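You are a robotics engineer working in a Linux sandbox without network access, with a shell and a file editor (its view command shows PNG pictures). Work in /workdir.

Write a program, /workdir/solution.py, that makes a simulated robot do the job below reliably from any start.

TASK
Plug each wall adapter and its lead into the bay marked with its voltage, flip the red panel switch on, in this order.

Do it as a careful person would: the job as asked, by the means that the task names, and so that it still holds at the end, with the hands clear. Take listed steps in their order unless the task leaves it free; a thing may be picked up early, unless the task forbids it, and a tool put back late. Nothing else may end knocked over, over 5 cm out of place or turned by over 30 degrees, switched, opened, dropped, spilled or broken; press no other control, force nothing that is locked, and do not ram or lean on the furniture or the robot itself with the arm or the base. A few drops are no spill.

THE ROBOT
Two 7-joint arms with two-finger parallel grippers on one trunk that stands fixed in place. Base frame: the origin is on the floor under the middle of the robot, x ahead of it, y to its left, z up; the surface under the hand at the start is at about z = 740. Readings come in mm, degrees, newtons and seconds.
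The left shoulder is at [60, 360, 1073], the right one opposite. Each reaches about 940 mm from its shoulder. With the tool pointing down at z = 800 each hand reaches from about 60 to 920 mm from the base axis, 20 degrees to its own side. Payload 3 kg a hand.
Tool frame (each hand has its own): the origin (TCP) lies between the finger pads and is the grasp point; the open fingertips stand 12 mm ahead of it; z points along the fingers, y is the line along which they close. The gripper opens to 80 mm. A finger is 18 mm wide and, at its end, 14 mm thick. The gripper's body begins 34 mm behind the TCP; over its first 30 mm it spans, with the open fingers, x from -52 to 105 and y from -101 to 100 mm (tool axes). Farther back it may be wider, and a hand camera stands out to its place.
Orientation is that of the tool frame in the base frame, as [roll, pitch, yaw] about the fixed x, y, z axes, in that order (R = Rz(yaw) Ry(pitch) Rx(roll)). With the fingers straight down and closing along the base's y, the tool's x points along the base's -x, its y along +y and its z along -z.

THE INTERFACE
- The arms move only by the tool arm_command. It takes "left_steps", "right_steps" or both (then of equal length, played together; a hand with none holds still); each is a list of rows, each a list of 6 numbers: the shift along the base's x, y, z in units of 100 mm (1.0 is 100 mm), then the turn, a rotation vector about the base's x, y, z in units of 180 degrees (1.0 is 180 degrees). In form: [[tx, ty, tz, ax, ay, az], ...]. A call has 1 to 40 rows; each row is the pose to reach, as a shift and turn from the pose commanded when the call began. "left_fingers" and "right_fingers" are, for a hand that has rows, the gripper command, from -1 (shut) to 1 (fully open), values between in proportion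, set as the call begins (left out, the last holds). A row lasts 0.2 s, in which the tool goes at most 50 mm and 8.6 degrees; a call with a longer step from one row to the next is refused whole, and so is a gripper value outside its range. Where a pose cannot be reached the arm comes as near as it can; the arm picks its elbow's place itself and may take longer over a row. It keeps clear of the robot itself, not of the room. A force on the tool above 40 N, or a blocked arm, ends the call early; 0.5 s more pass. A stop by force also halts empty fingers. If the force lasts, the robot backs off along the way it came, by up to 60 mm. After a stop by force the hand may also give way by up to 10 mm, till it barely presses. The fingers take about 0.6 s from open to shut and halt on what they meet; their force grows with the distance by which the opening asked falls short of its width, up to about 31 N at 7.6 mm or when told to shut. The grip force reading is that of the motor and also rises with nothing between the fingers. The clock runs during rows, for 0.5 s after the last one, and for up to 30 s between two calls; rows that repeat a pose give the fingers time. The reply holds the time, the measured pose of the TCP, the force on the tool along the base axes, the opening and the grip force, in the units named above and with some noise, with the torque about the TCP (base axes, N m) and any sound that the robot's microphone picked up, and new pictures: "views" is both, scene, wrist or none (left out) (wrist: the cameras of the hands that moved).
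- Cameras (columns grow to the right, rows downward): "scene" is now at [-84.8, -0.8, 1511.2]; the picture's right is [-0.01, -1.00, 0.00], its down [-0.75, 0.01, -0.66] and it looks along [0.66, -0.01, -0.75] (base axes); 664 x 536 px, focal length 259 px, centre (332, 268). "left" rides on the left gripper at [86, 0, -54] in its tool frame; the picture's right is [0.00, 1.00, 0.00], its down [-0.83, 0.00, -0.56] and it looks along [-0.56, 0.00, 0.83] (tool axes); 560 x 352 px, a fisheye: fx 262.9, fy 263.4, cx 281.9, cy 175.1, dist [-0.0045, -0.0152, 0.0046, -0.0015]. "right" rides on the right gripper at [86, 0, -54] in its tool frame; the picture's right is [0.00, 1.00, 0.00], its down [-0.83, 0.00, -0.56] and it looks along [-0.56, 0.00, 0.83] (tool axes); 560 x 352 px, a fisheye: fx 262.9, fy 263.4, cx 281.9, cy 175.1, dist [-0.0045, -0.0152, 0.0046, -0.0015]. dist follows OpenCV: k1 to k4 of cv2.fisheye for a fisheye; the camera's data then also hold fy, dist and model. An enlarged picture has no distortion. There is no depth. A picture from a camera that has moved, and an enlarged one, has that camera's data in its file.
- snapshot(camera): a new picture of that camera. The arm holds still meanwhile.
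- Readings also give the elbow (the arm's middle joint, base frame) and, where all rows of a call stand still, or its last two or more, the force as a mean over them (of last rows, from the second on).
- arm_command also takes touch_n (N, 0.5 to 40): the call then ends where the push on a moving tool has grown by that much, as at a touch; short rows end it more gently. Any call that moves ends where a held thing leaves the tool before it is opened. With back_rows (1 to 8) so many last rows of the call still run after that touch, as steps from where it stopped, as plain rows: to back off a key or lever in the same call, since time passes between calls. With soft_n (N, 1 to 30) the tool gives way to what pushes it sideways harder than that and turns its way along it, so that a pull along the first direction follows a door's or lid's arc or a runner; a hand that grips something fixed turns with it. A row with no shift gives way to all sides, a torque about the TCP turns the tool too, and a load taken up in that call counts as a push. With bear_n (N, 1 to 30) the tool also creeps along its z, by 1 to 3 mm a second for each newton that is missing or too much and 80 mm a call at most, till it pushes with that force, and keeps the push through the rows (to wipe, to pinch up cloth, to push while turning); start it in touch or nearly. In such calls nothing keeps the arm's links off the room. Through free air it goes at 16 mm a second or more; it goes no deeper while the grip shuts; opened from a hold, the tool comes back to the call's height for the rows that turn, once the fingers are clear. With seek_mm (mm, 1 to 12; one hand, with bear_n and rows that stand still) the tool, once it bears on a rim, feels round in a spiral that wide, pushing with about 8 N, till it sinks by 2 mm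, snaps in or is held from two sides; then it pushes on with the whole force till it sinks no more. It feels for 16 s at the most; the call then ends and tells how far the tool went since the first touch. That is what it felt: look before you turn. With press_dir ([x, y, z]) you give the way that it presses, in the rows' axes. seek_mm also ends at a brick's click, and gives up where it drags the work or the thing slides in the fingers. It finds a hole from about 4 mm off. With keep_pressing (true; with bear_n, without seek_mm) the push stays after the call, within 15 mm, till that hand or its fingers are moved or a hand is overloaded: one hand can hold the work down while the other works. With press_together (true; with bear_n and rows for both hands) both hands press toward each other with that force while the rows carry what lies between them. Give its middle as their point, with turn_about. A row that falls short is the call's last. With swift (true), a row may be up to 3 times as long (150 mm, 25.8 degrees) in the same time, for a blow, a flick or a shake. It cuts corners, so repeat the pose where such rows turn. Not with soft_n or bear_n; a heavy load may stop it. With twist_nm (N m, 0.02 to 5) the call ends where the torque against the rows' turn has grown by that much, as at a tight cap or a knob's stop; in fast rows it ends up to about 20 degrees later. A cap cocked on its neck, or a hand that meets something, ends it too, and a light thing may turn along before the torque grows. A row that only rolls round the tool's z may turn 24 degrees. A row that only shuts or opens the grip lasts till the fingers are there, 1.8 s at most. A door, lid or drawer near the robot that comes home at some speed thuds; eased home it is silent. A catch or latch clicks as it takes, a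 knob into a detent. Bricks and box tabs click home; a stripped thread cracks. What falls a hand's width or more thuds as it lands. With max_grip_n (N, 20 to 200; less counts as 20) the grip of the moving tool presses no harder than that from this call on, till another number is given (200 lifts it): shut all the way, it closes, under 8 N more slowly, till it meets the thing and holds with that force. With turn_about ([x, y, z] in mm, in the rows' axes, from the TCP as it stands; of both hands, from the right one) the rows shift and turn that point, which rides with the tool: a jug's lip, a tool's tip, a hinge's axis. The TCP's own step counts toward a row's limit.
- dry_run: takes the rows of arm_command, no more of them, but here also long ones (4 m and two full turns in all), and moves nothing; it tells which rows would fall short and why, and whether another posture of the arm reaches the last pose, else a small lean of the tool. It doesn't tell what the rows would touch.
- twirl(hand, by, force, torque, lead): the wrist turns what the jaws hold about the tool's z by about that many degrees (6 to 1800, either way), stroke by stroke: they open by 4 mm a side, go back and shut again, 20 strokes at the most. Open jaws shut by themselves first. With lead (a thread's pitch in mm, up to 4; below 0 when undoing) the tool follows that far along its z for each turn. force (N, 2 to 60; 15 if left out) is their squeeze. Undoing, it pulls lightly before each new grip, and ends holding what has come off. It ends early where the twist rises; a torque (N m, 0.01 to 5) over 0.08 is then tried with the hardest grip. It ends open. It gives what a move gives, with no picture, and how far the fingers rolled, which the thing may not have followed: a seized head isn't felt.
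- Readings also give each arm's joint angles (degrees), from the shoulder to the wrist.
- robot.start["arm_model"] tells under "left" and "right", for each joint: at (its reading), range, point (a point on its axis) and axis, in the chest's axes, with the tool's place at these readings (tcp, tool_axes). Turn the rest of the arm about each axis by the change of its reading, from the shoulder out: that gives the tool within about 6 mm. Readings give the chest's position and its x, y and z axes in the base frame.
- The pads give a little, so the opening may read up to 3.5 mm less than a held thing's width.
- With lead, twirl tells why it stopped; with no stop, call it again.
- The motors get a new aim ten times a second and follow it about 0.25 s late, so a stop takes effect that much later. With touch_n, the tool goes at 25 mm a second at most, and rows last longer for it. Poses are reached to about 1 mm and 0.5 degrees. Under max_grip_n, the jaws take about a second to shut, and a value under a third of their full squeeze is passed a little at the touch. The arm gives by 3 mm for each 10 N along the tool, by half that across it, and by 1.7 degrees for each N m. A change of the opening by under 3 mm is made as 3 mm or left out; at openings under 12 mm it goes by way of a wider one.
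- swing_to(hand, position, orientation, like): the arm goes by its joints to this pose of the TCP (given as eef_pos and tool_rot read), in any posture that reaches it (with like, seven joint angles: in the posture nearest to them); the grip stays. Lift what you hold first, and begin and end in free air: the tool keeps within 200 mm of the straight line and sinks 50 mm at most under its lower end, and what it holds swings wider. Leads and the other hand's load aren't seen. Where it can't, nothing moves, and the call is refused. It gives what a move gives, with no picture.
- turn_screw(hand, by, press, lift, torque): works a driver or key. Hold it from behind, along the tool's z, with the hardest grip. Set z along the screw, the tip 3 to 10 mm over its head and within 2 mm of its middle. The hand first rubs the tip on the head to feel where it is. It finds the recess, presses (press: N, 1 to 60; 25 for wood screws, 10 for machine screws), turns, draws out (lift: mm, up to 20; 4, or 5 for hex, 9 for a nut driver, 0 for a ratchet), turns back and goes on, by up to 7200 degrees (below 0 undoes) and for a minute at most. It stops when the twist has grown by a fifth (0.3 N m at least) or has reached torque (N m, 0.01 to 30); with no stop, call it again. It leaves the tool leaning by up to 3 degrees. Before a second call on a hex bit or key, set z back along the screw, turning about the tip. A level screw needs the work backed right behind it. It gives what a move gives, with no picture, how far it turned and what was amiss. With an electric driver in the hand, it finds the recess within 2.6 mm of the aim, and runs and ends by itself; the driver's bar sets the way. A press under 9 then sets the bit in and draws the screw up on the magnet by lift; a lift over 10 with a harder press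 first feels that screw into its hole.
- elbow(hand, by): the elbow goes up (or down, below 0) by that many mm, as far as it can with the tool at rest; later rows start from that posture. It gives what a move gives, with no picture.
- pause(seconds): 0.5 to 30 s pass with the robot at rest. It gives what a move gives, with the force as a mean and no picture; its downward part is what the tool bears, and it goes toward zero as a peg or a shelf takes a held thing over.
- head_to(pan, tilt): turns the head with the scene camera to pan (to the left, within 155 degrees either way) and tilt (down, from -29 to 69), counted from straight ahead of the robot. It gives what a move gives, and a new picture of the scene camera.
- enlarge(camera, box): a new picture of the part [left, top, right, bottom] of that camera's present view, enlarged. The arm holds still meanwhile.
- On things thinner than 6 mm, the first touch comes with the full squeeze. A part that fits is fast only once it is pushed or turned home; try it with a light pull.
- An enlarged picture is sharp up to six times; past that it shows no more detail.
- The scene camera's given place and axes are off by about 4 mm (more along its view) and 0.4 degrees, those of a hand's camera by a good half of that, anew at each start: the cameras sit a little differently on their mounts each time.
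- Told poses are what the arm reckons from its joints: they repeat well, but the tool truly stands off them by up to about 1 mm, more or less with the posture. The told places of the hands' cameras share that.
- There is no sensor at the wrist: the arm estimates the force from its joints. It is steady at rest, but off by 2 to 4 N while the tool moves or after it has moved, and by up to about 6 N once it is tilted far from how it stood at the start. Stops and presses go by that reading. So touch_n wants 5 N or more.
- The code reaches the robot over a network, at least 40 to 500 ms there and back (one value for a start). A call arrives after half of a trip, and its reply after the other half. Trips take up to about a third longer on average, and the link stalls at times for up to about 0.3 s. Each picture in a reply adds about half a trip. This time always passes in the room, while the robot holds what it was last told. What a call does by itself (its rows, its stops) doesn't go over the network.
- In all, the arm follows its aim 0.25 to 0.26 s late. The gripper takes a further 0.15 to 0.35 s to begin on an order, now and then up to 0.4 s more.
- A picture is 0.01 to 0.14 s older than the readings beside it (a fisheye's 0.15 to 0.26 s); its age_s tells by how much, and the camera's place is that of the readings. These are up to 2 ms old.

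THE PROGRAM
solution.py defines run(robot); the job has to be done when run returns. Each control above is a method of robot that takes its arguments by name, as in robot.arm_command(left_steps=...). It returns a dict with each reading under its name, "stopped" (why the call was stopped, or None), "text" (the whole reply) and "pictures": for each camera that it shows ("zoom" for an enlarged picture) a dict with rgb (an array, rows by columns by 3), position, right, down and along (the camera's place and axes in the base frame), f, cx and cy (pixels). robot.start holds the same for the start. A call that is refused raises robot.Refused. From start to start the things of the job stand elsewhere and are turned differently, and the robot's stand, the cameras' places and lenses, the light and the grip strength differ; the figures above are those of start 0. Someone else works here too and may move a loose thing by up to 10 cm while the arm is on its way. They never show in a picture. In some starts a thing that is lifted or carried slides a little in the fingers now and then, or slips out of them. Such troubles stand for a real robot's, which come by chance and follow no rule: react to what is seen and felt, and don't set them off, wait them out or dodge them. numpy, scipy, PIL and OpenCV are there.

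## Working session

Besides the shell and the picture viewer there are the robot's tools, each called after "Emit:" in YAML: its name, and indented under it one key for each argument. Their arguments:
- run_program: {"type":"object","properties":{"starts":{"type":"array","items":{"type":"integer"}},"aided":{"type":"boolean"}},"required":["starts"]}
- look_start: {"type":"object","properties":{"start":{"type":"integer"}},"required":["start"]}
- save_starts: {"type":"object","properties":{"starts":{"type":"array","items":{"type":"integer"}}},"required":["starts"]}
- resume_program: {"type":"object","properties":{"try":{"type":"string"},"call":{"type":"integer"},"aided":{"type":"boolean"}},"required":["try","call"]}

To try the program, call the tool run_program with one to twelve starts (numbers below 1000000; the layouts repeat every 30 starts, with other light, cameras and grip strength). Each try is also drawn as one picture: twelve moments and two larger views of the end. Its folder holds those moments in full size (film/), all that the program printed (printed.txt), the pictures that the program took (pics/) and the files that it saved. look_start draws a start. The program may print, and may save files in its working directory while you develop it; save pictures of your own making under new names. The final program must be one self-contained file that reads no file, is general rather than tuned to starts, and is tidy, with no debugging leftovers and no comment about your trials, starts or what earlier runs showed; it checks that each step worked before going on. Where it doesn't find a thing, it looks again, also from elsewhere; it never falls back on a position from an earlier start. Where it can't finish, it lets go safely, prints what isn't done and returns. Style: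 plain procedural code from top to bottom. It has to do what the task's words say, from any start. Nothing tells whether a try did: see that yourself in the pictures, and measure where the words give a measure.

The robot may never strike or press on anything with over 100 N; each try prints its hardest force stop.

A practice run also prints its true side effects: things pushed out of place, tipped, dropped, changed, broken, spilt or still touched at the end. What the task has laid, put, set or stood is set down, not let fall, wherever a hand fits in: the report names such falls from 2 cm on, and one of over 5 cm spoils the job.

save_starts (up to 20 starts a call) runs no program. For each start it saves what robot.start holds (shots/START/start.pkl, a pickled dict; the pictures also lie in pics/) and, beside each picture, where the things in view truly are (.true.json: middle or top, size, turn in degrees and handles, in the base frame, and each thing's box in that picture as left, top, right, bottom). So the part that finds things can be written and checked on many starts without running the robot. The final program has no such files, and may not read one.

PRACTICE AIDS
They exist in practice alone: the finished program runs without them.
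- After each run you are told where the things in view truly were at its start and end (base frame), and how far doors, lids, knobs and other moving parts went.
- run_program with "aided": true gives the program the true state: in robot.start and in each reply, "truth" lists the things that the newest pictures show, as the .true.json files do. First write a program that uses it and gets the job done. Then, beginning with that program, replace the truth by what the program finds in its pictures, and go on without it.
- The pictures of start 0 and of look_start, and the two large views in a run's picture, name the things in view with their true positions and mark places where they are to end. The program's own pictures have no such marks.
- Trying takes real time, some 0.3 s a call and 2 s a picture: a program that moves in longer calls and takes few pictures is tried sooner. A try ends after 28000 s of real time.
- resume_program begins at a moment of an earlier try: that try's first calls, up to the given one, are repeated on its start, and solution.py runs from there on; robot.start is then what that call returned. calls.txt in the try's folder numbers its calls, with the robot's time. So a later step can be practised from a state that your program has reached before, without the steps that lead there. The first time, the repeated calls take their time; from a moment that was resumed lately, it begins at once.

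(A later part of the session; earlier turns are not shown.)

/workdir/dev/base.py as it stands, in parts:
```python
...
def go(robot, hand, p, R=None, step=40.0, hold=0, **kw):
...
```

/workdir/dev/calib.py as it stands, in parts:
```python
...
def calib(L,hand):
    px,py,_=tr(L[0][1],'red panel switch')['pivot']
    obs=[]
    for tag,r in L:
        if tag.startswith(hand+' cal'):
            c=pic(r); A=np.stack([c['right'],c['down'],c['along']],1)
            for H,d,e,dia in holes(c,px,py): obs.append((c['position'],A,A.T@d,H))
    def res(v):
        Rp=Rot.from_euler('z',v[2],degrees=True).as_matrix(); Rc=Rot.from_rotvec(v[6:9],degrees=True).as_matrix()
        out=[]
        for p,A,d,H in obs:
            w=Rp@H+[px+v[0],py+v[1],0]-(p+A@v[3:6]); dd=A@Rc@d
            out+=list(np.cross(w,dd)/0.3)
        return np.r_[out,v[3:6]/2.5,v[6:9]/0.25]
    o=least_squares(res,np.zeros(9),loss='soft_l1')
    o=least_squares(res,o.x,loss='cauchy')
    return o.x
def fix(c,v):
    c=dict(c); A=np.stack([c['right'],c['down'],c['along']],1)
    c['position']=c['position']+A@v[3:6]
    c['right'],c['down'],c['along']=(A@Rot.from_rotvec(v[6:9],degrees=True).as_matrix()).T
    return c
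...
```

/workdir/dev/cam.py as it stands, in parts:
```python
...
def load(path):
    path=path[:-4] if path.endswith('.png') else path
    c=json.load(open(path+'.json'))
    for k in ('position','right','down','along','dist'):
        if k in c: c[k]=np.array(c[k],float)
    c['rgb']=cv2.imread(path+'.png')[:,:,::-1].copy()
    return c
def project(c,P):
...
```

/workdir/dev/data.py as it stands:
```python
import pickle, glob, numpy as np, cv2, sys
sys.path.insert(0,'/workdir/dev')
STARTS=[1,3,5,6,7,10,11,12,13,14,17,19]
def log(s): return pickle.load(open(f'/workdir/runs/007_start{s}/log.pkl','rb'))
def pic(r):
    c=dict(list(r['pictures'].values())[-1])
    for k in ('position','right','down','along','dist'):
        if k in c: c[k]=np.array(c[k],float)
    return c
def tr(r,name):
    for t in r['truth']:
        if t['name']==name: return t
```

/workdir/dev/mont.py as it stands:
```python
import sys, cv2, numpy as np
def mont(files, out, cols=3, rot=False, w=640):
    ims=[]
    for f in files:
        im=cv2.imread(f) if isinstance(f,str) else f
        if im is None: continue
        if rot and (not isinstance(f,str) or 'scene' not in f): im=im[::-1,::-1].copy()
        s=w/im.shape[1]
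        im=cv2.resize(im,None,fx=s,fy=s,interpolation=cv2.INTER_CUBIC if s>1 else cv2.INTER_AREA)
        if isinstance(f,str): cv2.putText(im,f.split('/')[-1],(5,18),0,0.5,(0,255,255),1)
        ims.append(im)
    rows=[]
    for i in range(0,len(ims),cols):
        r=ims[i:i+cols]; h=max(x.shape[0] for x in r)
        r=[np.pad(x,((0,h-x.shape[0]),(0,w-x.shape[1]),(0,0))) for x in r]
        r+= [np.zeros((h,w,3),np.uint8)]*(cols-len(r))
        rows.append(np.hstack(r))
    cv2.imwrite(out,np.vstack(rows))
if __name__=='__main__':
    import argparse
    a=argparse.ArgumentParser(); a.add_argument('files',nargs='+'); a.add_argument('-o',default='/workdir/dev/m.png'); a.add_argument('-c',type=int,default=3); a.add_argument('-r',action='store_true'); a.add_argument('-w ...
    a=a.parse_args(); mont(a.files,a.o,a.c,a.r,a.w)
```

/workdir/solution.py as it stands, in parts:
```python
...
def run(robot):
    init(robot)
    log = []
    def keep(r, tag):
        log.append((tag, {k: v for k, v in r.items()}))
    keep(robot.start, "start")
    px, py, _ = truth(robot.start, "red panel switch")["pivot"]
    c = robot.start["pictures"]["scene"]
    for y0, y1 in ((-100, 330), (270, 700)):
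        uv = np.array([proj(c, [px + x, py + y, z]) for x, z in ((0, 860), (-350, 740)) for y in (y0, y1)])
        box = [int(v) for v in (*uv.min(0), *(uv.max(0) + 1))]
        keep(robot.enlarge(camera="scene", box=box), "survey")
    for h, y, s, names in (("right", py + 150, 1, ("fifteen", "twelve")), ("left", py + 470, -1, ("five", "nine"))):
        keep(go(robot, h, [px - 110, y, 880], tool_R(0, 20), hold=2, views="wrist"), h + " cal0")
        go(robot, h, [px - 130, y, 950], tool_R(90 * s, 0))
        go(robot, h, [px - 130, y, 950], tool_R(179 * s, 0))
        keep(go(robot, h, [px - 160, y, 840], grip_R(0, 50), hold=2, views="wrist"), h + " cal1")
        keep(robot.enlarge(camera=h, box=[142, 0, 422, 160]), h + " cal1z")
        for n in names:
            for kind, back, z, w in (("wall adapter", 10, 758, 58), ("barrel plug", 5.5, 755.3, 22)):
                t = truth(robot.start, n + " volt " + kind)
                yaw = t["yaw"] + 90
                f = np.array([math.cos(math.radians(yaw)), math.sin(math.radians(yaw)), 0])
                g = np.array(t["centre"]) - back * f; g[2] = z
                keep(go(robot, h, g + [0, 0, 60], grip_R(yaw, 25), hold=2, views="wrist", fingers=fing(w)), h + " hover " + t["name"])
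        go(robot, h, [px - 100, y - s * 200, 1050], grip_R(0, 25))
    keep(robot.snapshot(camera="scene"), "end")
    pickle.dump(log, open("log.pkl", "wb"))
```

View /workdir/dev/m.png

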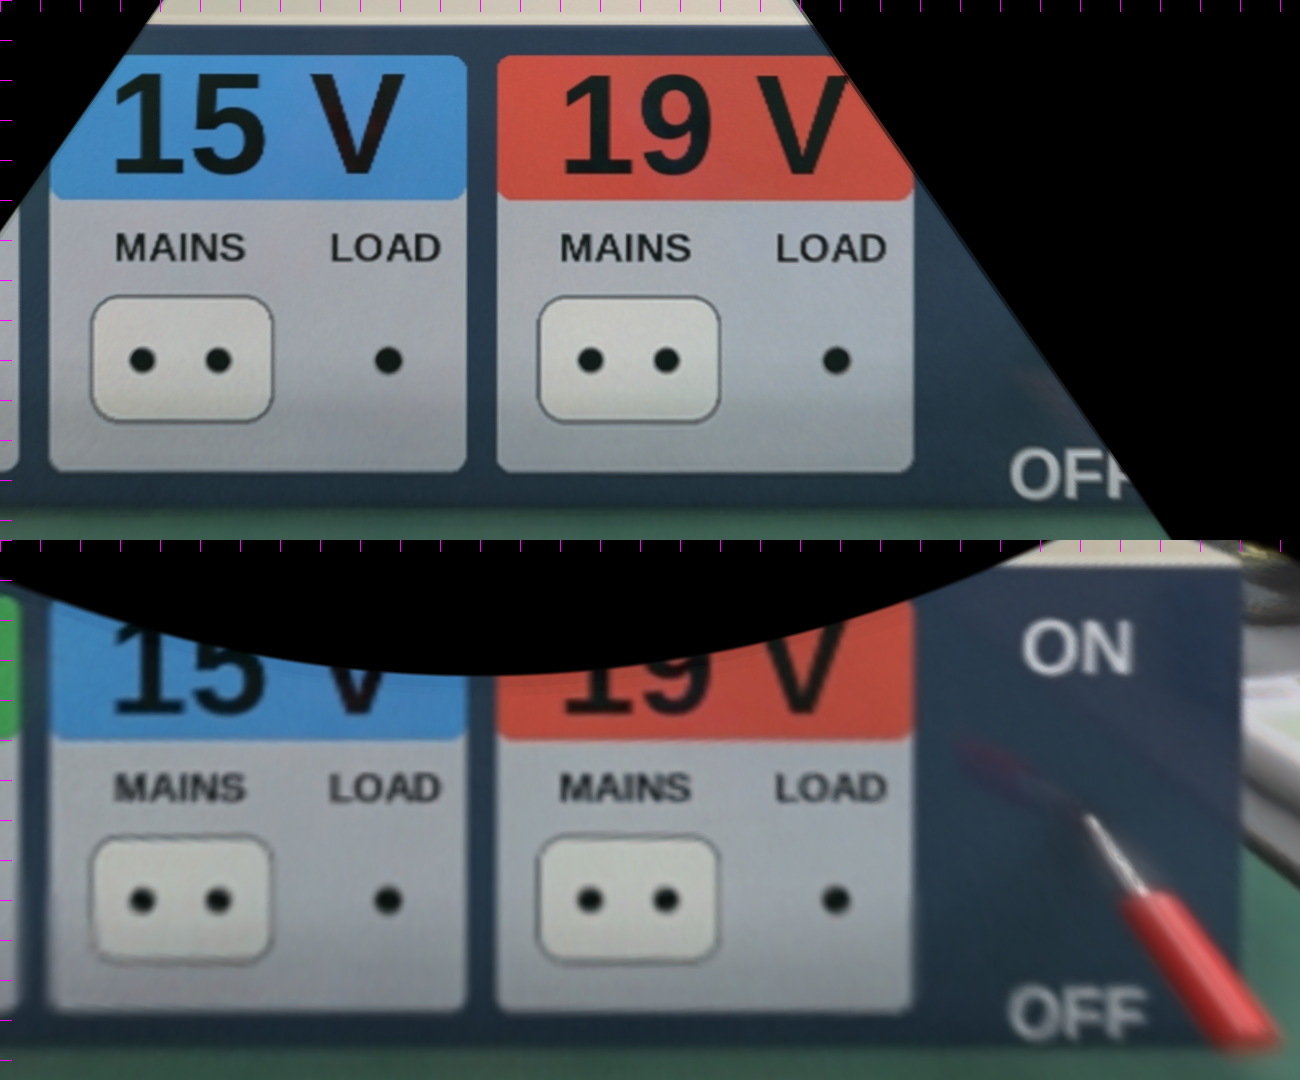

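View /workdir/dev/m1.png

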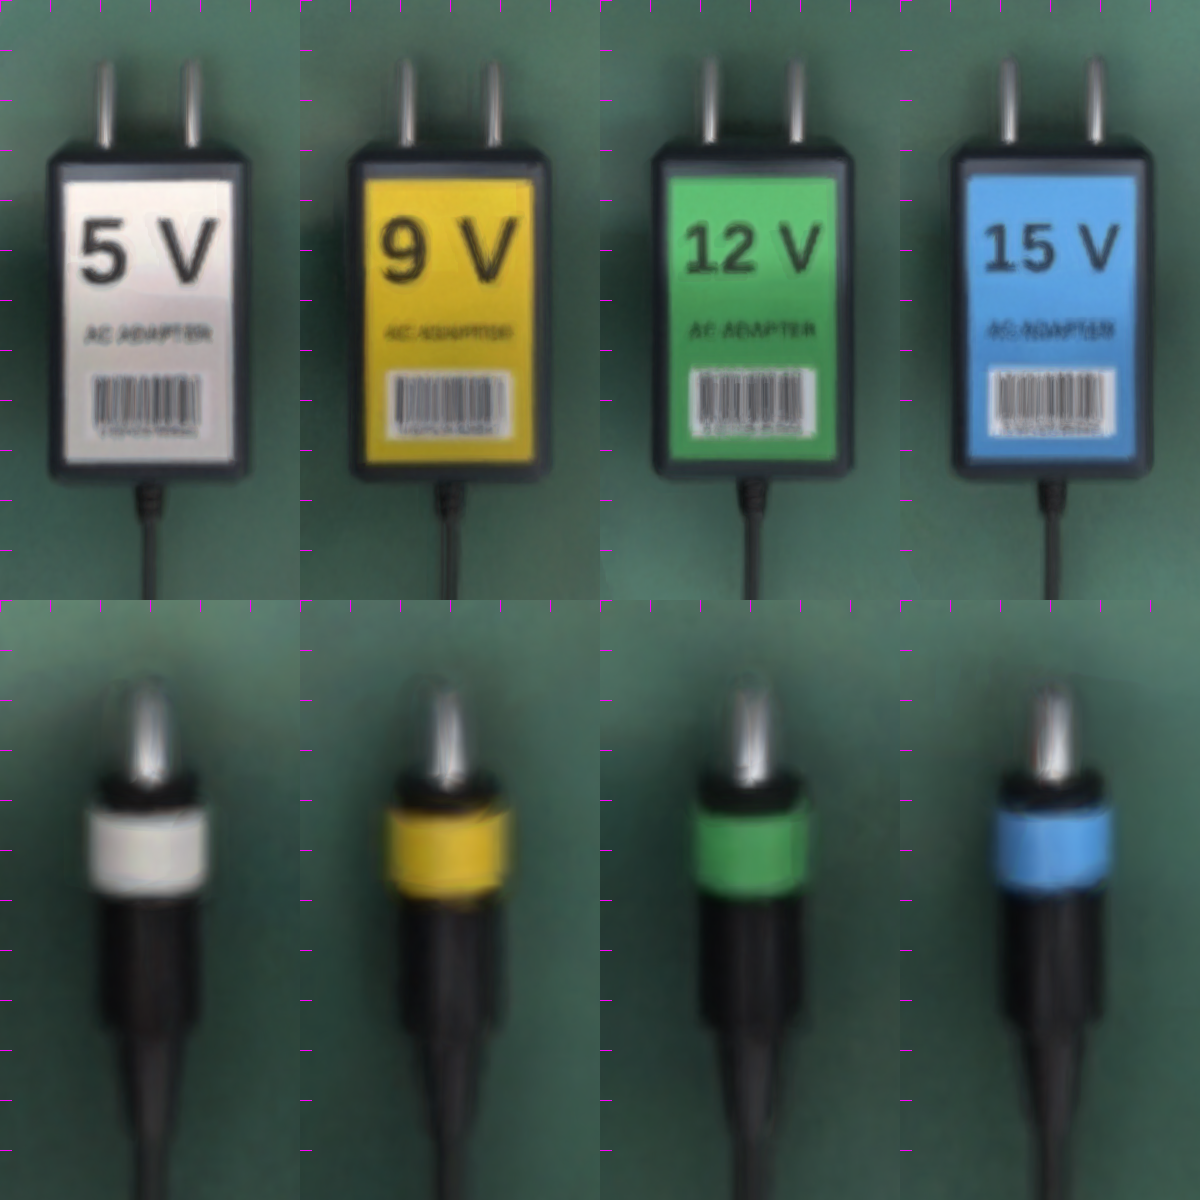

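```bash
cd /workdir/dev && cat > t7.py <<'E'
from calib import *
C=pickle.load(open('cal.pkl','rb'))
names=['nineteen','fifteen','twelve','nine','five']
col=[(0,0,255),(255,100,0),(0,170,0),(0,200,220),(120,120,120)]
im=np.full((900,1800,3),255,np.uint8)
def samp(c,P):
    uv=project(c,P).astype(np.float32)-0.5
    h,w=c['rgb'].shape[:2]
    ok=(uv[:,0]>2)&(uv[:,0]<w-2)&(uv[:,1]>2)&(uv[:,1]<h-2)
    if ok.mean()<0.5: return None
    return cv2.remap(c['rgb'],uv[None,ok,0],uv[None,ok,1],cv2.INTER_LINEAR)[0].astype(float)
def lg(v): return np.log(np.median(v,0)+10)
def put(v,mat,k,kind):
    d=v-mat; a,b=d[0]-d[1],d[2]-d[1]
    cc=col[k] if k<5 else (0,0,0)
    for p in ((int(300+a*300),int(300-b*300)),(int(1200+a*300),int(300-d.max()*200))):
        cv2.drawMarker(im,p,cc,{'A':cv2.MARKER_SQUARE,'P':cv2.MARKER_CROSS,'H':cv2.MARKER_TRIANGLE_UP}[kind],8)
for s in STARTS:
    L=log(s); px,py,_=tr(L[0][1],'red panel switch')['pivot']
    for tag,r in L:
        w=tag.split()
        if tag in('start','end'): continue
        c=pic(r)
        if len(w)>1: c=fix(c,C[s,w[0]])
        X,Y=np.meshgrid(np.arange(-330,-5,4.),np.arange(-60,640,4.))
        G=np.stack([X.ravel()+px,Y.ravel()+py,0*X.ravel()+740],1)
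        uv=project(c,G);h,ww=c['rgb'].shape[:2]
        G=G[(uv[:,0]>2)&(uv[:,0]<ww-2)&(uv[:,1]>2)&(uv[:,1]<h-2)]
        if len(w)>1: G=G[np.hypot(*(G-c['position'])[:,:2].T)<150]
        mat=lg(samp(c,G[:30000]))
        if tag=='survey' or 'cal1z' in tag:
            for k in range(5):
                Y,Z=np.meshgrid(np.arange(-45,45,3.),np.arange(824,852,3.))
                v=samp(c,np.stack([0*Y.ravel()+px,Y.ravel()+py+94+112*k,Z.ravel()],1))
                if v is not None: put(lg(v),mat,k,'H')
        if len(w)>1 and w[1]=='hover':
            t=tr(L[0][1],' '.join(w[2:])); a=np.radians(t['yaw']+90); f=np.array([np.cos(a),np.sin(a),0]); l=np.array([-f[1],f[0],0])
            P=np.array(t['centre'],float); k=names.index(w[2])
            if 'adapter' in tag:
                P[2]=768; v=samp(c,np.array([P+a*f+b*l for a in range(-10,22,2) for b in range(-14,15,2)])); put(lg(v),mat,k,'A')
                v=samp(c,np.array([P+a*f+b*l for a in range(-30,22,2) for b in (-19,19)])); put(lg(v),mat,5,'A')
            else:
                P[2]=750; v=samp(c,np.array([P+a*f+b*l for a in range(3,8) for b in range(-3,4)])); put(lg(v),mat,k,'P')
                v=samp(c,np.array([P+a*f+b*l for a in range(-10,-1) for b in range(-3,4)])); put(lg(v),mat,5,'P')
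cv2.drawMarker(im,(300,300),(200,0,200),cv2.MARKER_STAR,20);cv2.drawMarker(im,(1200,300),(200,0,200),cv2.MARKER_STAR,20)
cv2.imwrite('m.png',im)
E
python3 t7.py
```

```text
(no output)
```

View /workdir/dev/m.png

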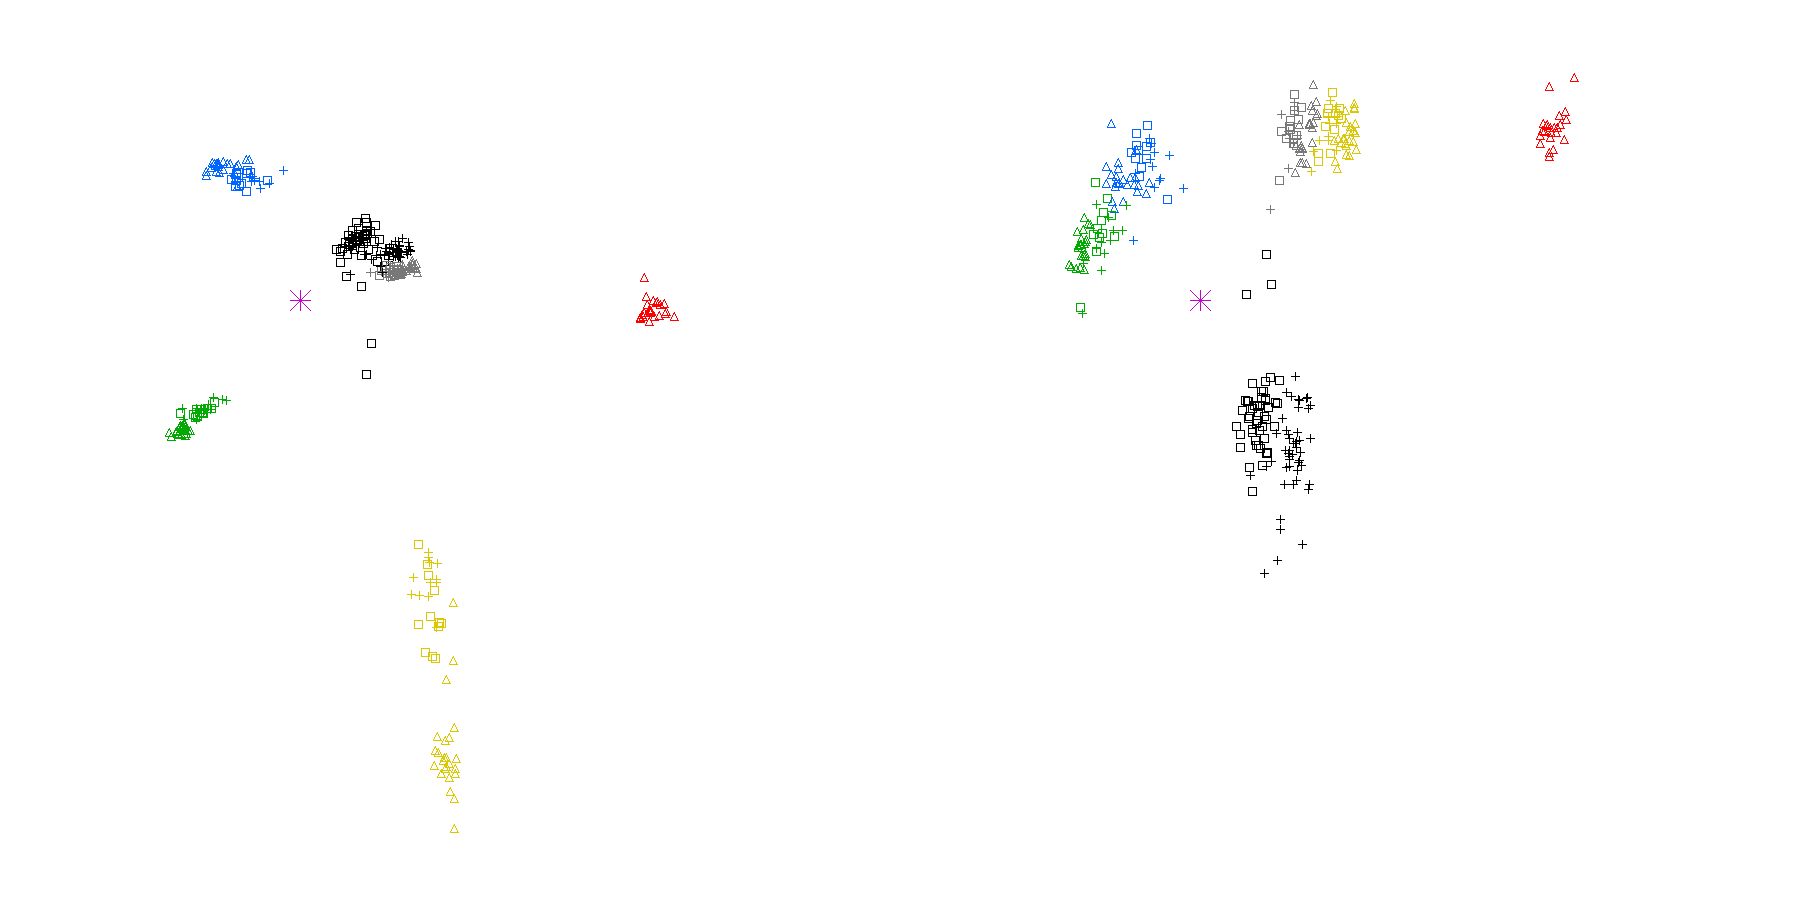

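```bash
mkdir -p /workdir/src && cd /workdir/src && cat > a_see.py <<'E'
"""Plug each wall adapter and its lead into the bay of its voltage, then flip the red switch on.

Everything is planned in the panel's frame: x points into its face (0 on the face), y to the
left (0 at the switch), z is the height over the floor. Poses are 4 x 4 matrices, in mm.
A thing's own x points along its pins. Bays are numbered from the switch, and a thing is
known by (kind, number of the bay whose marking it bears).
"""
import itertools
import math

import cv2
import numpy as np
from scipy.optimize import least_squares
from scipy.spatial.transform import Rotation

TABLE = 740.0
HANDS = ("left", "right")

# The panel
BAYS = 94.0 + 112.0 * np.arange(5)
HOLE_Z = TABLE + 40.0
HOLES = np.array([[0.0, bay + y, HOLE_Z] for bay in BAYS for y in (28.5, 9.5, -33.0)])
PIVOT_Z = TABLE + 62.0

# The things: height of the middle when lying, middle to tip, middle to face when home, place in the bay
LYING_Z = {"adapter": TABLE + 14.0, "plug": TABLE + 5.6}
TIP = {"adapter": 49.5, "plug": 22.5}
HOME_X = {"adapter": -30.5, "plug": -13.0}
HOME_Y = {"adapter": 19.0, "plug": -33.0}

# Channels of a classified picture: 0 to 4 are the bays' colours
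BLACK, MAT = 5, 6


# ---------------------------------------------------------------- geometry

def pose(x=0.0, y=0.0, z=0.0, yaw=0.0, pitch=0.0):
    T = np.eye(4)
    T[:3, :3] = Rotation.from_euler("ZY", [yaw, pitch], degrees=True).as_matrix()
    T[:3, 3] = x, y, z
    return T


def nudge(v):
    """The pose of a shift (mm) and a rotation vector (degrees)."""
    T = pose(*v[:3])
    T[:3, :3] = Rotation.from_rotvec(v[3:], degrees=True).as_matrix()
    return T


def apply(T, points):
    return np.asarray(points, float) @ T[:3, :3].T + T[:3, 3]


def yaw_of(T):
    """The heading of a thing, or of a hand whose fingers close along a level line."""
    return math.degrees(math.atan2(-T[0, 1], T[1, 1]))


def apart(A, B):
    """Distance and angle between two poses."""
    turn = Rotation.from_matrix(A[:3, :3] @ B[:3, :3].T).magnitude()
    return np.linalg.norm(A[:3, 3] - B[:3, 3]), math.degrees(turn)


def grid(xs, ys, zs):
    return np.stack(np.meshgrid(xs, ys, zs, indexing="ij"), -1).reshape(-1, 3).astype(float)


def placed(points, poses):
    """The points at each of many level poses (x, y, z, yaw)."""
    c, s = np.cos(np.radians(poses[:, 3:])), np.sin(np.radians(poses[:, 3:]))
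    x, y, z = points.T
    return np.stack([c * x - s * y, s * x + c * y, z + 0 * c], -1) + poses[:, None, :3]


def home(key):
    kind, bay = key
    return pose(HOME_X[kind], BAYS[bay] + HOME_Y[kind], HOLE_Z)


# ---------------------------------------------------------------- cameras

def camera(picture, frame=np.eye(4), mount=np.zeros(6)):
    """A picture with its camera's pose in the given frame, corrected for the mount's error."""
    T = np.eye(4)
    T[:3] = np.array([picture[name] for name in ("right", "down", "along", "position")], float).T
    return dict(picture, T=np.linalg.inv(frame) @ T @ nudge(mount), rgb=np.asarray(picture["rgb"], np.float32))


def project(cam, points):
    x, y, z = np.moveaxis((points - cam["T"][:3, 3]) @ cam["T"][:3, :3], -1, 0)
    if cam.get("model") == "fisheye":
        r = np.hypot(x, y) + 1e-9
        t = np.minimum(np.arctan2(r, z), 1.5)
        scale = t * np.polyval([*cam["dist"][::-1], 1.0], t * t) / r
    else:
        scale = 1.0 / np.maximum(z, 1e-3)
    return np.stack([cam["cx"] + cam["f"] * x * scale, cam["cy"] + cam.get("fy", cam["f"]) * y * scale], -1)


def in_view(cam, points, margin=2):
    pixels = project(cam, points)
    return ((pixels > margin) & (pixels < np.array(cam["rgb"].shape[1::-1]) - margin)).all(-1)


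def sample(cam, image, points):
    """The image's values where the points show (0 outside of it)."""
    pixels = np.clip(project(cam, points) - 0.5, -9, 9999).astype(np.float32).reshape(-1, 1, 2)
    parts = [cv2.remap(image, pixels[i:i + 30000], None, cv2.INTER_LINEAR) for i in range(0, len(pixels), 30000)]
    return np.concatenate(parts).reshape(points.shape[:-1] + image.shape[2:])


def median_colour(cams, points):
    return np.median(np.concatenate([sample(c, c["rgb"], points[in_view(c, points)])
                                     for c in cams if in_view(c, points).any()]), 0) + 10


# ---------------------------------------------------------------- finding the panel

def match_panel(cam, xs, ys, yaws):
    """The pose among those given at which the bright bay plates and their dark frame fit best."""
    bright = grid([0], (BAYS[:, None] + [-46, -15, 46]).ravel(), TABLE + np.array([18, 52, 76]))
    gaps = grid([0], np.r_[BAYS + 56, 36, 22, -25], TABLE + np.array([18, 35, 52, 76, 100]))
    rims = grid([0], (BAYS[:, None] + [-30, 30]).ravel(), TABLE + np.array([7, 120]))
    points = np.r_[bright, gaps, rims]
    wanted = np.r_[np.ones(len(bright)), np.zeros(len(gaps) + len(rims))]
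    light = np.log(cam["rgb"].max(2) + 20)
    best = (-1.0, np.eye(4))
    for yaw in yaws:
        poses = np.insert(grid(xs, ys, [yaw]), 2, 0, axis=1)
        values = sample(cam, light, placed(points, poses))
        seen = values > 2.9
        count = seen.sum(1, keepdims=True) + 1e-6
        a = seen * (values - (values * seen).sum(1, keepdims=True) / count)
        b = seen * (wanted - (wanted * seen).sum(1, keepdims=True) / count)
        score = (a * b).sum(1) / np.sqrt(((a * a).sum(1) + 1) * (b * b).sum(1) + 1e-6)
        score *= count[:, 0] > 0.8 * count.max() if len(yaws) == 1 else count[:, 0] / len(points)
        if score.max() > best[0]:
            best = (score.max(), pose(*poses[score.argmax()]))
    return best


def find_holes(cam):
    """The socket holes that show near their expected places, each with the pixel of its middle."""
    found = []
    steps = np.arange(-40, 41) * 0.25
    patch = grid([0], steps, steps)
    for hole in HOLES:
        sight = hole - cam["T"][:3, 3]
        if not in_view(cam, hole + patch).all() or sight[0] < 0.4 * np.linalg.norm(sight):
            continue
        grey = sample(cam, cam["rgb"], hole + patch).mean(1)
        spots = cv2.GaussianBlur(grey.reshape(81, 81), (0, 0), 5).ravel()
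        middle = patch[np.where(np.abs(patch).max(1) < 5.5, spots, 999).argmin()]
        for _ in range(3):
            near = np.linalg.norm(patch - middle, axis=1) < 4.8
            low, high = np.percentile(grey[near], [5, 85])
            weight = near * np.clip((0.8 * high + 0.2 * low - grey) / (0.6 * (high - low) + 1e-3), 0, 1) + 1e-9
            middle = weight @ patch / weight.sum()
        if low < 0.6 * high and 4.5 < math.sqrt(weight.sum() / math.pi) / 2 < 7.5:
            found.append((hole, project(cam, hole + middle)))
    return found


def calibrate(pictures, frame):
    """Fit the panel's frame and the camera's mount error to the holes. None if too few fit."""
    views = []
    for picture in pictures:
        near = np.arange(-24, 25, 1.5)
        score, shift = match_panel(camera(picture, frame), near, near, [0])
        found = find_holes(camera(picture, frame @ shift)) if score > 0.5 else []
        if len(found) < 4:
            return None
        holes, pixels = map(np.array, zip(*found))
        views.append((dict(picture, rgb=np.zeros((1, 1, 3))), holes, pixels))

    def errors(v):
        parts = [v[3:6] / [2, 2, 3.5], v[6:] / 0.25]
        for picture, holes, pixels in views:
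            cam = camera(picture, frame @ pose(v[0], v[1], 0, v[2]), v[3:])
            mm_per_pixel = np.linalg.norm(holes - cam["T"][:3, 3], axis=1, keepdims=True) / cam["f"]
            parts.append(((project(cam, holes) - pixels) * mm_per_pixel / 0.3).ravel())
        return np.concatenate(parts)

    fit = least_squares(errors, np.zeros(9), loss="soft_l1")
    fit = least_squares(errors, fit.x, loss="cauchy")
    if np.mean(np.abs(fit.fun[6:]) < 2.5) < 0.75:
        return None
    frame, mount = frame @ pose(*fit.x[:2], 0, fit.x[2]), fit.x[3:]
    mat = grid(np.arange(-250, -10, 6), np.arange(0, 600, 6), [TABLE])
    return {"frame": frame, "mount": mount, "mat": median_colour([camera(p, frame, mount) for p in pictures], mat)}


# ---------------------------------------------------------------- finding the things

def tint(rgb, mat):
    """Colour without brightness, as against the mat's: this takes out a camera's colour cast."""
    ratio = rgb / mat
    return ratio / ratio.mean(-1, keepdims=True)


def read_palette(cams, mat):
    """The colour of each bay's voltage marking, then neutral (from the plates) and the mat's."""
    marks = [grid([0], bay + np.arange(-48, 49, 2), TABLE + np.arange(83, 114, 2)) for bay in BAYS]
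    plates = grid([0], (BAYS[:, None] + [-46, -15, 46]).ravel(), TABLE + np.arange(18, 76, 2))
    neutral = tint(median_colour(cams, plates), mat)
    colours = [0.85 * tint(median_colour(cams, mark), mat) + 0.15 * neutral for mark in marks]
    return np.array(colours + [neutral, np.ones(3)], np.float32)


def classify(cam, mat, palette):
    """For each pixel, how far it is of each bay's colour, black or mat."""
    rgb = cv2.GaussianBlur(cam["rgb"], (0, 0), 0.7) + 10
    cost = ((tint(rgb, mat)[..., None, :] - palette) ** 2).sum(-1) / 0.09 ** 2
    level = np.log((rgb / mat).max(2)).astype(np.float32)
    on_mat = (cost[..., MAT] < 1.0).astype(np.float32)
    usual = np.median(level[on_mat > 0]) if on_mat.any() else 0.0
    wide = (int(0.3 * cam["f"]) | 1,) * 2
    level -= (cv2.blur(on_mat * level, wide) + 0.03 * usual) / (cv2.blur(on_mat, wide) + 0.03)
    cost[..., :5] += (np.minimum(level - 0.3, 0)[..., None] / 0.2) ** 2
    cost[..., BLACK] += (np.maximum(level + 0.15, 0) / 0.15) ** 2
    cost[..., BLACK] *= np.clip(1.4 + level, 0.1, 1)
    cost[..., MAT] += (np.maximum(np.abs(level) - 0.35, 0) / 0.2) ** 2
    weight = np.exp(-0.5 * (cost - cost.min(-1, keepdims=True))).astype(np.float32)
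    return [np.ascontiguousarray(m) for m in np.moveaxis(weight / weight.sum(-1, keepdims=True), -1, 0)]


def likeness(cam, key, place):
    """How much the picture looks like this thing (0 to 1), with `place` putting its points."""
    kind, bay = key
    colour, black = cam["classes"][bay], cam["classes"][BLACK]

    def mean(image, *parts):
        return sample(cam, image, place(np.concatenate(parts))).mean(-1)

    if kind == "adapter":
        label = mean(colour, grid(np.arange(-30, 23, 4), [-15.3, 15.3], [14]),
                     grid([22, 19, 0, -3, -11, -30], np.arange(-12, 13, 6), [14]))
        rim = mean(black, grid(np.arange(-30, 23, 4), [-18.8, 18.8], [14]),
                   grid([26, -34], np.arange(-15, 16, 3), [14]))
        lead = mean(black, grid([-44, -47, -50, -53], [0], [0]))
        return label * (0.2 + 0.8 * rim) * (0.85 + 0.15 * lead)
    band = mean(colour, grid([3.5, 5.5, 7.5], [-3.5, 0, 3.5], [3]))
    body = mean(black, grid([-2, -6, -10], [-3, 0, 3], [2]), grid([-14, -17, -20], [0], [1]))
    flanks = grid(np.arange(-20, 13, 4), [-9, 9], [0])
    return band * body * (1 - 0.7 * mean(black, flanks)) * (1 - 0.5 * mean(colour, flanks))


def best_place(cam, key, T, reach, turn):
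    """The likeliest level pose within `reach` mm and `turn` degrees of T, and its likeness."""
    best = np.r_[T[:3, 3], yaw_of(T)]
    while True:
        shifts, turns = np.linspace(-reach, reach, 9), np.linspace(-turn, turn, max(7, int(turn / 4)))
        poses = best + np.insert(grid(shifts, shifts, turns), 2, 0, axis=1)
        score = likeness(cam, key, lambda points: placed(points, poses))
        best = poses[score.argmax()]
        if reach < 3:
            return score.max(), pose(*best)
        reach, turn = reach / 3, min(turn / 2, 10)


def outline(kind, eye):
    """Points on a thing's sharp edges as seen from `eye` (its own frame), and their outward normals."""
    if kind == "adapter":
        sides = [(grid(np.arange(-30, 23, 2), [s * 16.9], [14]), [0, s, 0]) for s in (-1, 1)]
        ends = [(grid([-4 + s * 28.1], np.arange(-14, 15, 2), [14]), [s, 0, 0]) for s in (-1, 1)]
        parts, roll = sides + ends, np.eye(4)
    else:
        arc = np.radians(np.arange(-55, 56, 10))
        ring = np.stack([0 * arc, np.sin(arc), np.cos(arc)], 1)
        parts = [(ring * (5.2 if s * eye[0] > 0 else 5.8) + [5.5 + 4 * s, 0, 0], [s, 0, 0]) for s in (-1, 1)]
        for s in (-1, 1):
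            parts += [(grid(np.arange(3, 8.1, 0.5), [s * 5.8], [0]), [0, s, 0]),
                      (grid(np.arange(-11, 0), [s * 5.15], [0]), [0, s, 0]),
                      (np.array([[x, s * (4.4 + 0.1 * x), 0] for x in range(-21, -13)]), [0, s, 0])]
        roll = nudge([0, 0, 0, math.degrees(math.atan2(-eye[1], eye[2])), 0, 0])
    points = np.concatenate([p for p, _ in parts])
    normals = np.concatenate([np.tile(n, (len(p), 1)) for p, n in parts])
    return apply(roll, points), apply(roll, normals)


def fit_edges(cam, key, T, leeway):
    """Move T till the thing's edges lie on the picture's; `leeway` is how far each of its six ways may go."""
    free = np.nonzero(leeway)[0]
    v = np.zeros(6)
    for span in (2.0, 1.6, 1.3, 1.3):
        now = T @ nudge(v)
        points, normals = outline(key[0], apply(np.linalg.inv(now), cam["T"][:3, 3]))
        across = apply(now, points[:, None] + normals[:, None] * np.linspace(-span, span, 14)[:, None])
        profile = sample(cam, cam["rgb"], across)
        outside = profile[:, -2:].mean(1)
        contrast = profile[:, :2].mean(1) - outside
        share = np.einsum("nsc,nc->ns", profile - outside[:, None], contrast) / ((contrast ** 2).sum(1) + 1)[:, None]
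        offset = (np.clip(share, 0, 1).mean(1) - 0.5) * 2 * span * 14 / 13
        own = np.where((points[:, 0] < 1) & (key[0] == "plug"), BLACK, key[1])
        marks = np.stack([sample(cam, m, across[:, [0, -1]]) for m in cam["classes"]])[own, np.arange(len(own))]
        good = (marks[:, 0] > 0.4) & (marks[:, 1] < 0.5) & (np.linalg.norm(contrast, axis=1) > 12)
        good &= in_view(cam, across).all(1)
        if good.sum() < 16:
            return None
        points, normals = points[good], normals[good]
        edge = points + normals * offset[good, None]
        pixels = project(cam, apply(now, edge))
        along = np.cross(normals, apply(np.linalg.inv(now), cam["T"][:3, 3]) - points) if key[0] == "plug" \
            else np.cross(normals, [0, 0, 1])
        along = along / np.linalg.norm(along, axis=1, keepdims=True)
        tangent = project(cam, apply(now, edge + along)) - pixels
        normal = tangent[:, ::-1] * [1, -1] / (tangent ** 2).sum(1, keepdims=True)

        def errors(w):
            v[free] = w
            misfit = ((project(cam, apply(T @ nudge(v), points)) - pixels) * normal).sum(1)
            return np.r_[misfit / 0.15, w / np.array(leeway)[free]]

        v[free] = least_squares(errors, v[free], loss="soft_l1", diff_step=None, max_nfev=12).x
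    return T @ nudge(v)


def locate(cam, key, T, reach=8, turn=16):
    """The level pose of a thing that is expected near T, or None if it isn't seen there."""
    score, T = best_place(cam, key, T, reach, turn)
    cam["score"] = score
    return fit_edges(cam, key, T, [3, 3, 0, 0, 0, 6]) if score > 0.35 else None


def search(cam, key, others):
    """Look over the whole mat for a lying thing; `others` are the poses of adapters already found."""
    kind, bay = key
    xs, ys = np.arange(-400, -5, 2), np.arange(-130, 720, 2)
    spots = grid(xs, ys, [LYING_Z[kind] + (14 if kind == "adapter" else 3)])
    plan = sample(cam, cam["classes"][bay], spots)
    eye = cam["T"][:3, 3]
    for T in others:
        on_top = eye + (spots - eye) * (T[2, 3] + 14 - eye[2]) / (spots[:, 2:] - eye[2])
        plan[(np.abs(apply(np.linalg.inv(T), on_top)[:, :2] - [-4, 0]) < [31, 20]).all(1)] = 0
    plan = plan.reshape(len(xs), len(ys))
    size = 6 if kind == "adapter" else 1.5
    blobs = cv2.GaussianBlur(plan, (0, 0), size) - cv2.GaussianBlur(plan, (0, 0), 3 * size)
    peaks = np.flatnonzero((blobs == cv2.dilate(blobs, np.ones((9, 9)))) & (blobs > 0.1))
    best = (0.0, None)
    for i in peaks[np.argsort(-blobs.ravel()[peaks])][:5 if kind == "adapter" else 12]:
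        found = best_place(cam, key, pose(*spots[i, :2], LYING_Z[kind]), 12 if kind == "adapter" else 7, 180)
        best = max(best, found, key=lambda f: f[0])
    return best
E
cd /workdir/dev && cat > t8.py <<'E'
import sys,time; sys.path.insert(0,'/workdir/src')
from data import *
from a_see import *
names=['nineteen','fifteen','twelve','nine','five']
def P(r): return list(r['pictures'].values())[-1]
out={}
for s in range(20):
    st=pickle.load(open(f'/workdir/shots/{s}/start.pkl','rb'))
    import json
    piv=[t for t in json.load(open(f'/workdir/shots/{s}/pics/000_scene.true.json'))['things'] if 'switch' in t['name']][0]['pivot']
    t=time.time()
    sc,F=match_panel(camera(st['pictures']['scene']),np.arange(400,950,8),np.arange(-650,150,5),np.arange(-18,19,3))
    print(s,round(sc,2),np.round(F[:2,3]-piv[:2]),round(yaw_of(F),1),round(time.time()-t,1))
    out[s]=F
pickle.dump(out,open('F.pkl','wb'))
E
python3 t8.py
```

```text
0 0.85 [1. 2.] -0.0 1.0
1 0.89 [-7. -3.] -0.0 0.9
2 0.83 [13. -8.] -0.0 0.9
3 0.92 [-5. 12.] -0.0 0.8
4 0.9 [11. -8.] -0.0 0.8
5 0.88 [-7.  7.] -0.0 0.8
6 0.89 [ 3. -8.] -0.0 0.8
7 0.82 [-7.  2.] -0.0 0.9
8 0.82 [-11.   2.] -0.0 0.9
9 0.9 [1. 2.] -0.0 0.9
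10 0.86 [-7. -3.] -0.0 0.8
11 0.88 [-3.  2.] -0.0 0.9
12 0.86 [ 1. -3.] -0.0 0.9
13 0.88 [1. 7.] -0.0 0.8
14 0.84 [-9.  2.] -0.0 0.9
15 0.89 [-5.  2.] -0.0 0.8
16 0.9 [-3.  7.] -0.0 0.8
17 0.85 [-7. -3.] -0.0 0.8
18 0.82 [-7.  2.] -0.0 0.8
19 0.87 [-1. -8.] -0.0 1.0
```

```bash
cd /workdir/dev && cat > t9.py <<'E'
import sys,time; sys.path.insert(0,'/workdir/src')
from data import *
from a_see import *
names=['nineteen','fifteen','twelve','nine','five']
KN={'adapter':'wall adapter','plug':'barrel plug'}
def P(r): return list(r['pictures'].values())[-1]
F0=pickle.load(open('F.pkl','rb'))
E={}
for s in STARTS:
    L=log(s); px,py,_=tr(L[0][1],'red panel switch')['pivot']
    def err(key,T,tag,sc):
        t=tr(L[0][1],names[key[1]]+' volt '+KN[key[0]])
        if T is None: print(s,tag,key,'NOT FOUND',sc); return
        e=np.r_[apply(np.linalg.inv(pose(t['centre'][0]-px,t['centre'][1]-py,0,t['yaw']+90)),T[:3,3])[:2],(yaw_of(T)-t['yaw']-90+180)%360-180,sc]
        E.setdefault((tag,key[0]),[]).append(e)
        if np.abs(e[:3]).max()>4 or sc<0.5: print(s,tag,key,np.round(e,2))
    t0=time.time()
    pics=[P(L[1][1]),P(L[2][1])]
    c=calibrate(pics,F0[s])
    cams=[camera(p,c['frame'],c['mount']) for p in pics]
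    pal=read_palette(cams,c['mat'])
    t1=time.time()
    for cam in cams: cam['classes']=classify(cam,c['mat'],pal)
    if s==7:
        cols=np.array([(0,0,255),(255,100,0),(0,255,0),(0,220,220),(255,255,255),(0,0,0),(90,110,90)])
        vis=[np.stack(cam['classes'],-1)@cols for cam in cams]
    ad=[]
    for kind in ('adapter','plug'):
        for b in range(5):
            res=[search(cam,(kind,b),ad if kind=='plug' else []) for cam in cams]
            i=int(np.argmax([r[0] for r in res])); T=locate(cams[i],(kind,b),res[i][1],3,6)
            err((kind,b),T,'scene',res[i][0])
            if kind=='adapter' and T is not None: ad.append(T)
    t2=time.time()
    for h in HANDS:
        ch=calibrate([P(r) for tag,r in L if tag.startswith(h+' cal')],c['frame'])
        if ch is None: print(s,h,'CAL FAILED'); continue
        E.setdefault(('cal',h),[]).append([*(ch['frame'][:2,3]-[px,py]),yaw_of(ch['frame']),0])
        for tag,r in L:
            w=tag.split()
            if tag.startswith(h+' hover'):
                key=(w[-1],names.index(w[2])); cam=camera(P(r),ch['frame'],ch['mount']); cam['classes']=classify(cam,ch['mat'],pal)
                t=tr(L[0][1],' '.join(w[2:]))
                T=locate(cam,key,pose(t['centre'][0]-px+4,t['centre'][1]-py-3,LYING_Z[key[0]],t['yaw']+97))
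                err(key,T,'hand',cam['score'])
                if s==7 and key[0]=='plug': vis.append(np.stack(cam['classes'],-1)@cols)
    print(s,'time',round(t1-t0,1),round(t2-t1,1),round(time.time()-t2,1))
for k,v in E.items(): print(k,'mean',np.round(np.mean(v,0),2),'sd',np.round(np.std(v,0),2),'min',np.round(np.min(v,0),2),'max',np.round(np.max(v,0),2))
from mont import mont
mont([v.astype(np.uint8) for v in vis],'m.png',2,False,800)
E
python3 t9.py
```

```text
1 scene ('adapter', 1) NOT FOUND 0.14888123
1 scene ('adapter', 3) [ -6.81   0.33 179.97   0.72]
1 time 0.1 1.7 1.0
3 scene ('adapter', 1) [ 0.83 -0.69  0.1   0.42]
3 right CAL FAILED
3 time 0.1 1.7 0.6
5 scene ('adapter', 4) [-7.2000e+00 -9.0000e-02 -1.7982e+02  7.8000e-01]
5 time 0.1 1.9 1.1
6 time 0.1 1.9 1.1
7 time 0.1 2.1 1.1
10 scene ('adapter', 4) [  -7.14   -0.55 -179.8     0.82]
10 time 0.1 1.9 1.1
11 time 0.1 1.8 1.0
12 hand ('adapter', 4) [ 4.22 -0.01  0.01  0.64]
12 time 0.1 1.7 1.0
13 scene ('adapter', 3) [  -7.4    -0.57 -179.58    0.75]
13 hand ('adapter', 4) [ 4.58 -0.15  0.6   0.7 ]
13 time 0.1 1.7 0.9
14 scene ('adapter', 4) [-6.6300e+00  3.0000e-02 -1.7987e+02  7.8000e-01]
14 scene ('plug', 4) [-274.14  216.59  -98.53    0.97]
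14 time 0.1 1.7 1.0
17 scene ('adapter', 4) [-6.7700e+00  9.0000e-02  1.7982e+02  8.4000e-01]
17 time 0.1 1.8 1.0
19 scene ('adapter', 1) NOT FOUND 0.14932771
19 scene ('adapter', 4) [  -7.86   -0.18 -180.      0.82]
19 scene ('plug', 4) [-216.45  253.99 -106.6     0.99]
19 time 0.1 1.8 1.1
('scene', 'adapter') mean [ 0.05  0.04 -9.25  0.81] sd [ 2.69  0.44 61.79  0.13] min [  -7.86   -0.94 -180.      0.42] max [  1.98   0.98 179.97   0.98]
('scene', 'plug') mean [-6.29  7.86 -3.23  0.95] sd [44.7  42.37 18.48  0.05] min [-274.14   -0.79 -106.6     0.64] max [  3.29 253.99   2.15   0.99]
('cal', 'left') mean [-0.22  0.33  0.08  0.  ] sd [1.29 0.71 0.1  0.  ] min [-1.7  -0.5  -0.06  0.  ] max [3.08 2.11 0.26 0.  ]
('hand', 'adapter') mean [1.15 0.08 0.09 0.71] sd [0.93 0.58 0.27 0.05] min [-0.45 -1.67 -0.37  0.61] max [4.58 1.71 0.71 0.83]
('hand', 'plug') mean [ 1.41  0.17 -0.65  0.94] sd [0.52 0.4  0.92 0.02] min [-0.13 -0.67 -2.44  0.86] max [2.54 0.95 2.18 0.98]
('cal', 'right') mean [-0.49 -0.14  0.02  0.  ] sd [0.78 0.54 0.11 0.  ] min [-1.8  -0.86 -0.19  0.  ] max [0.71 1.07 0.21 0.  ]
```

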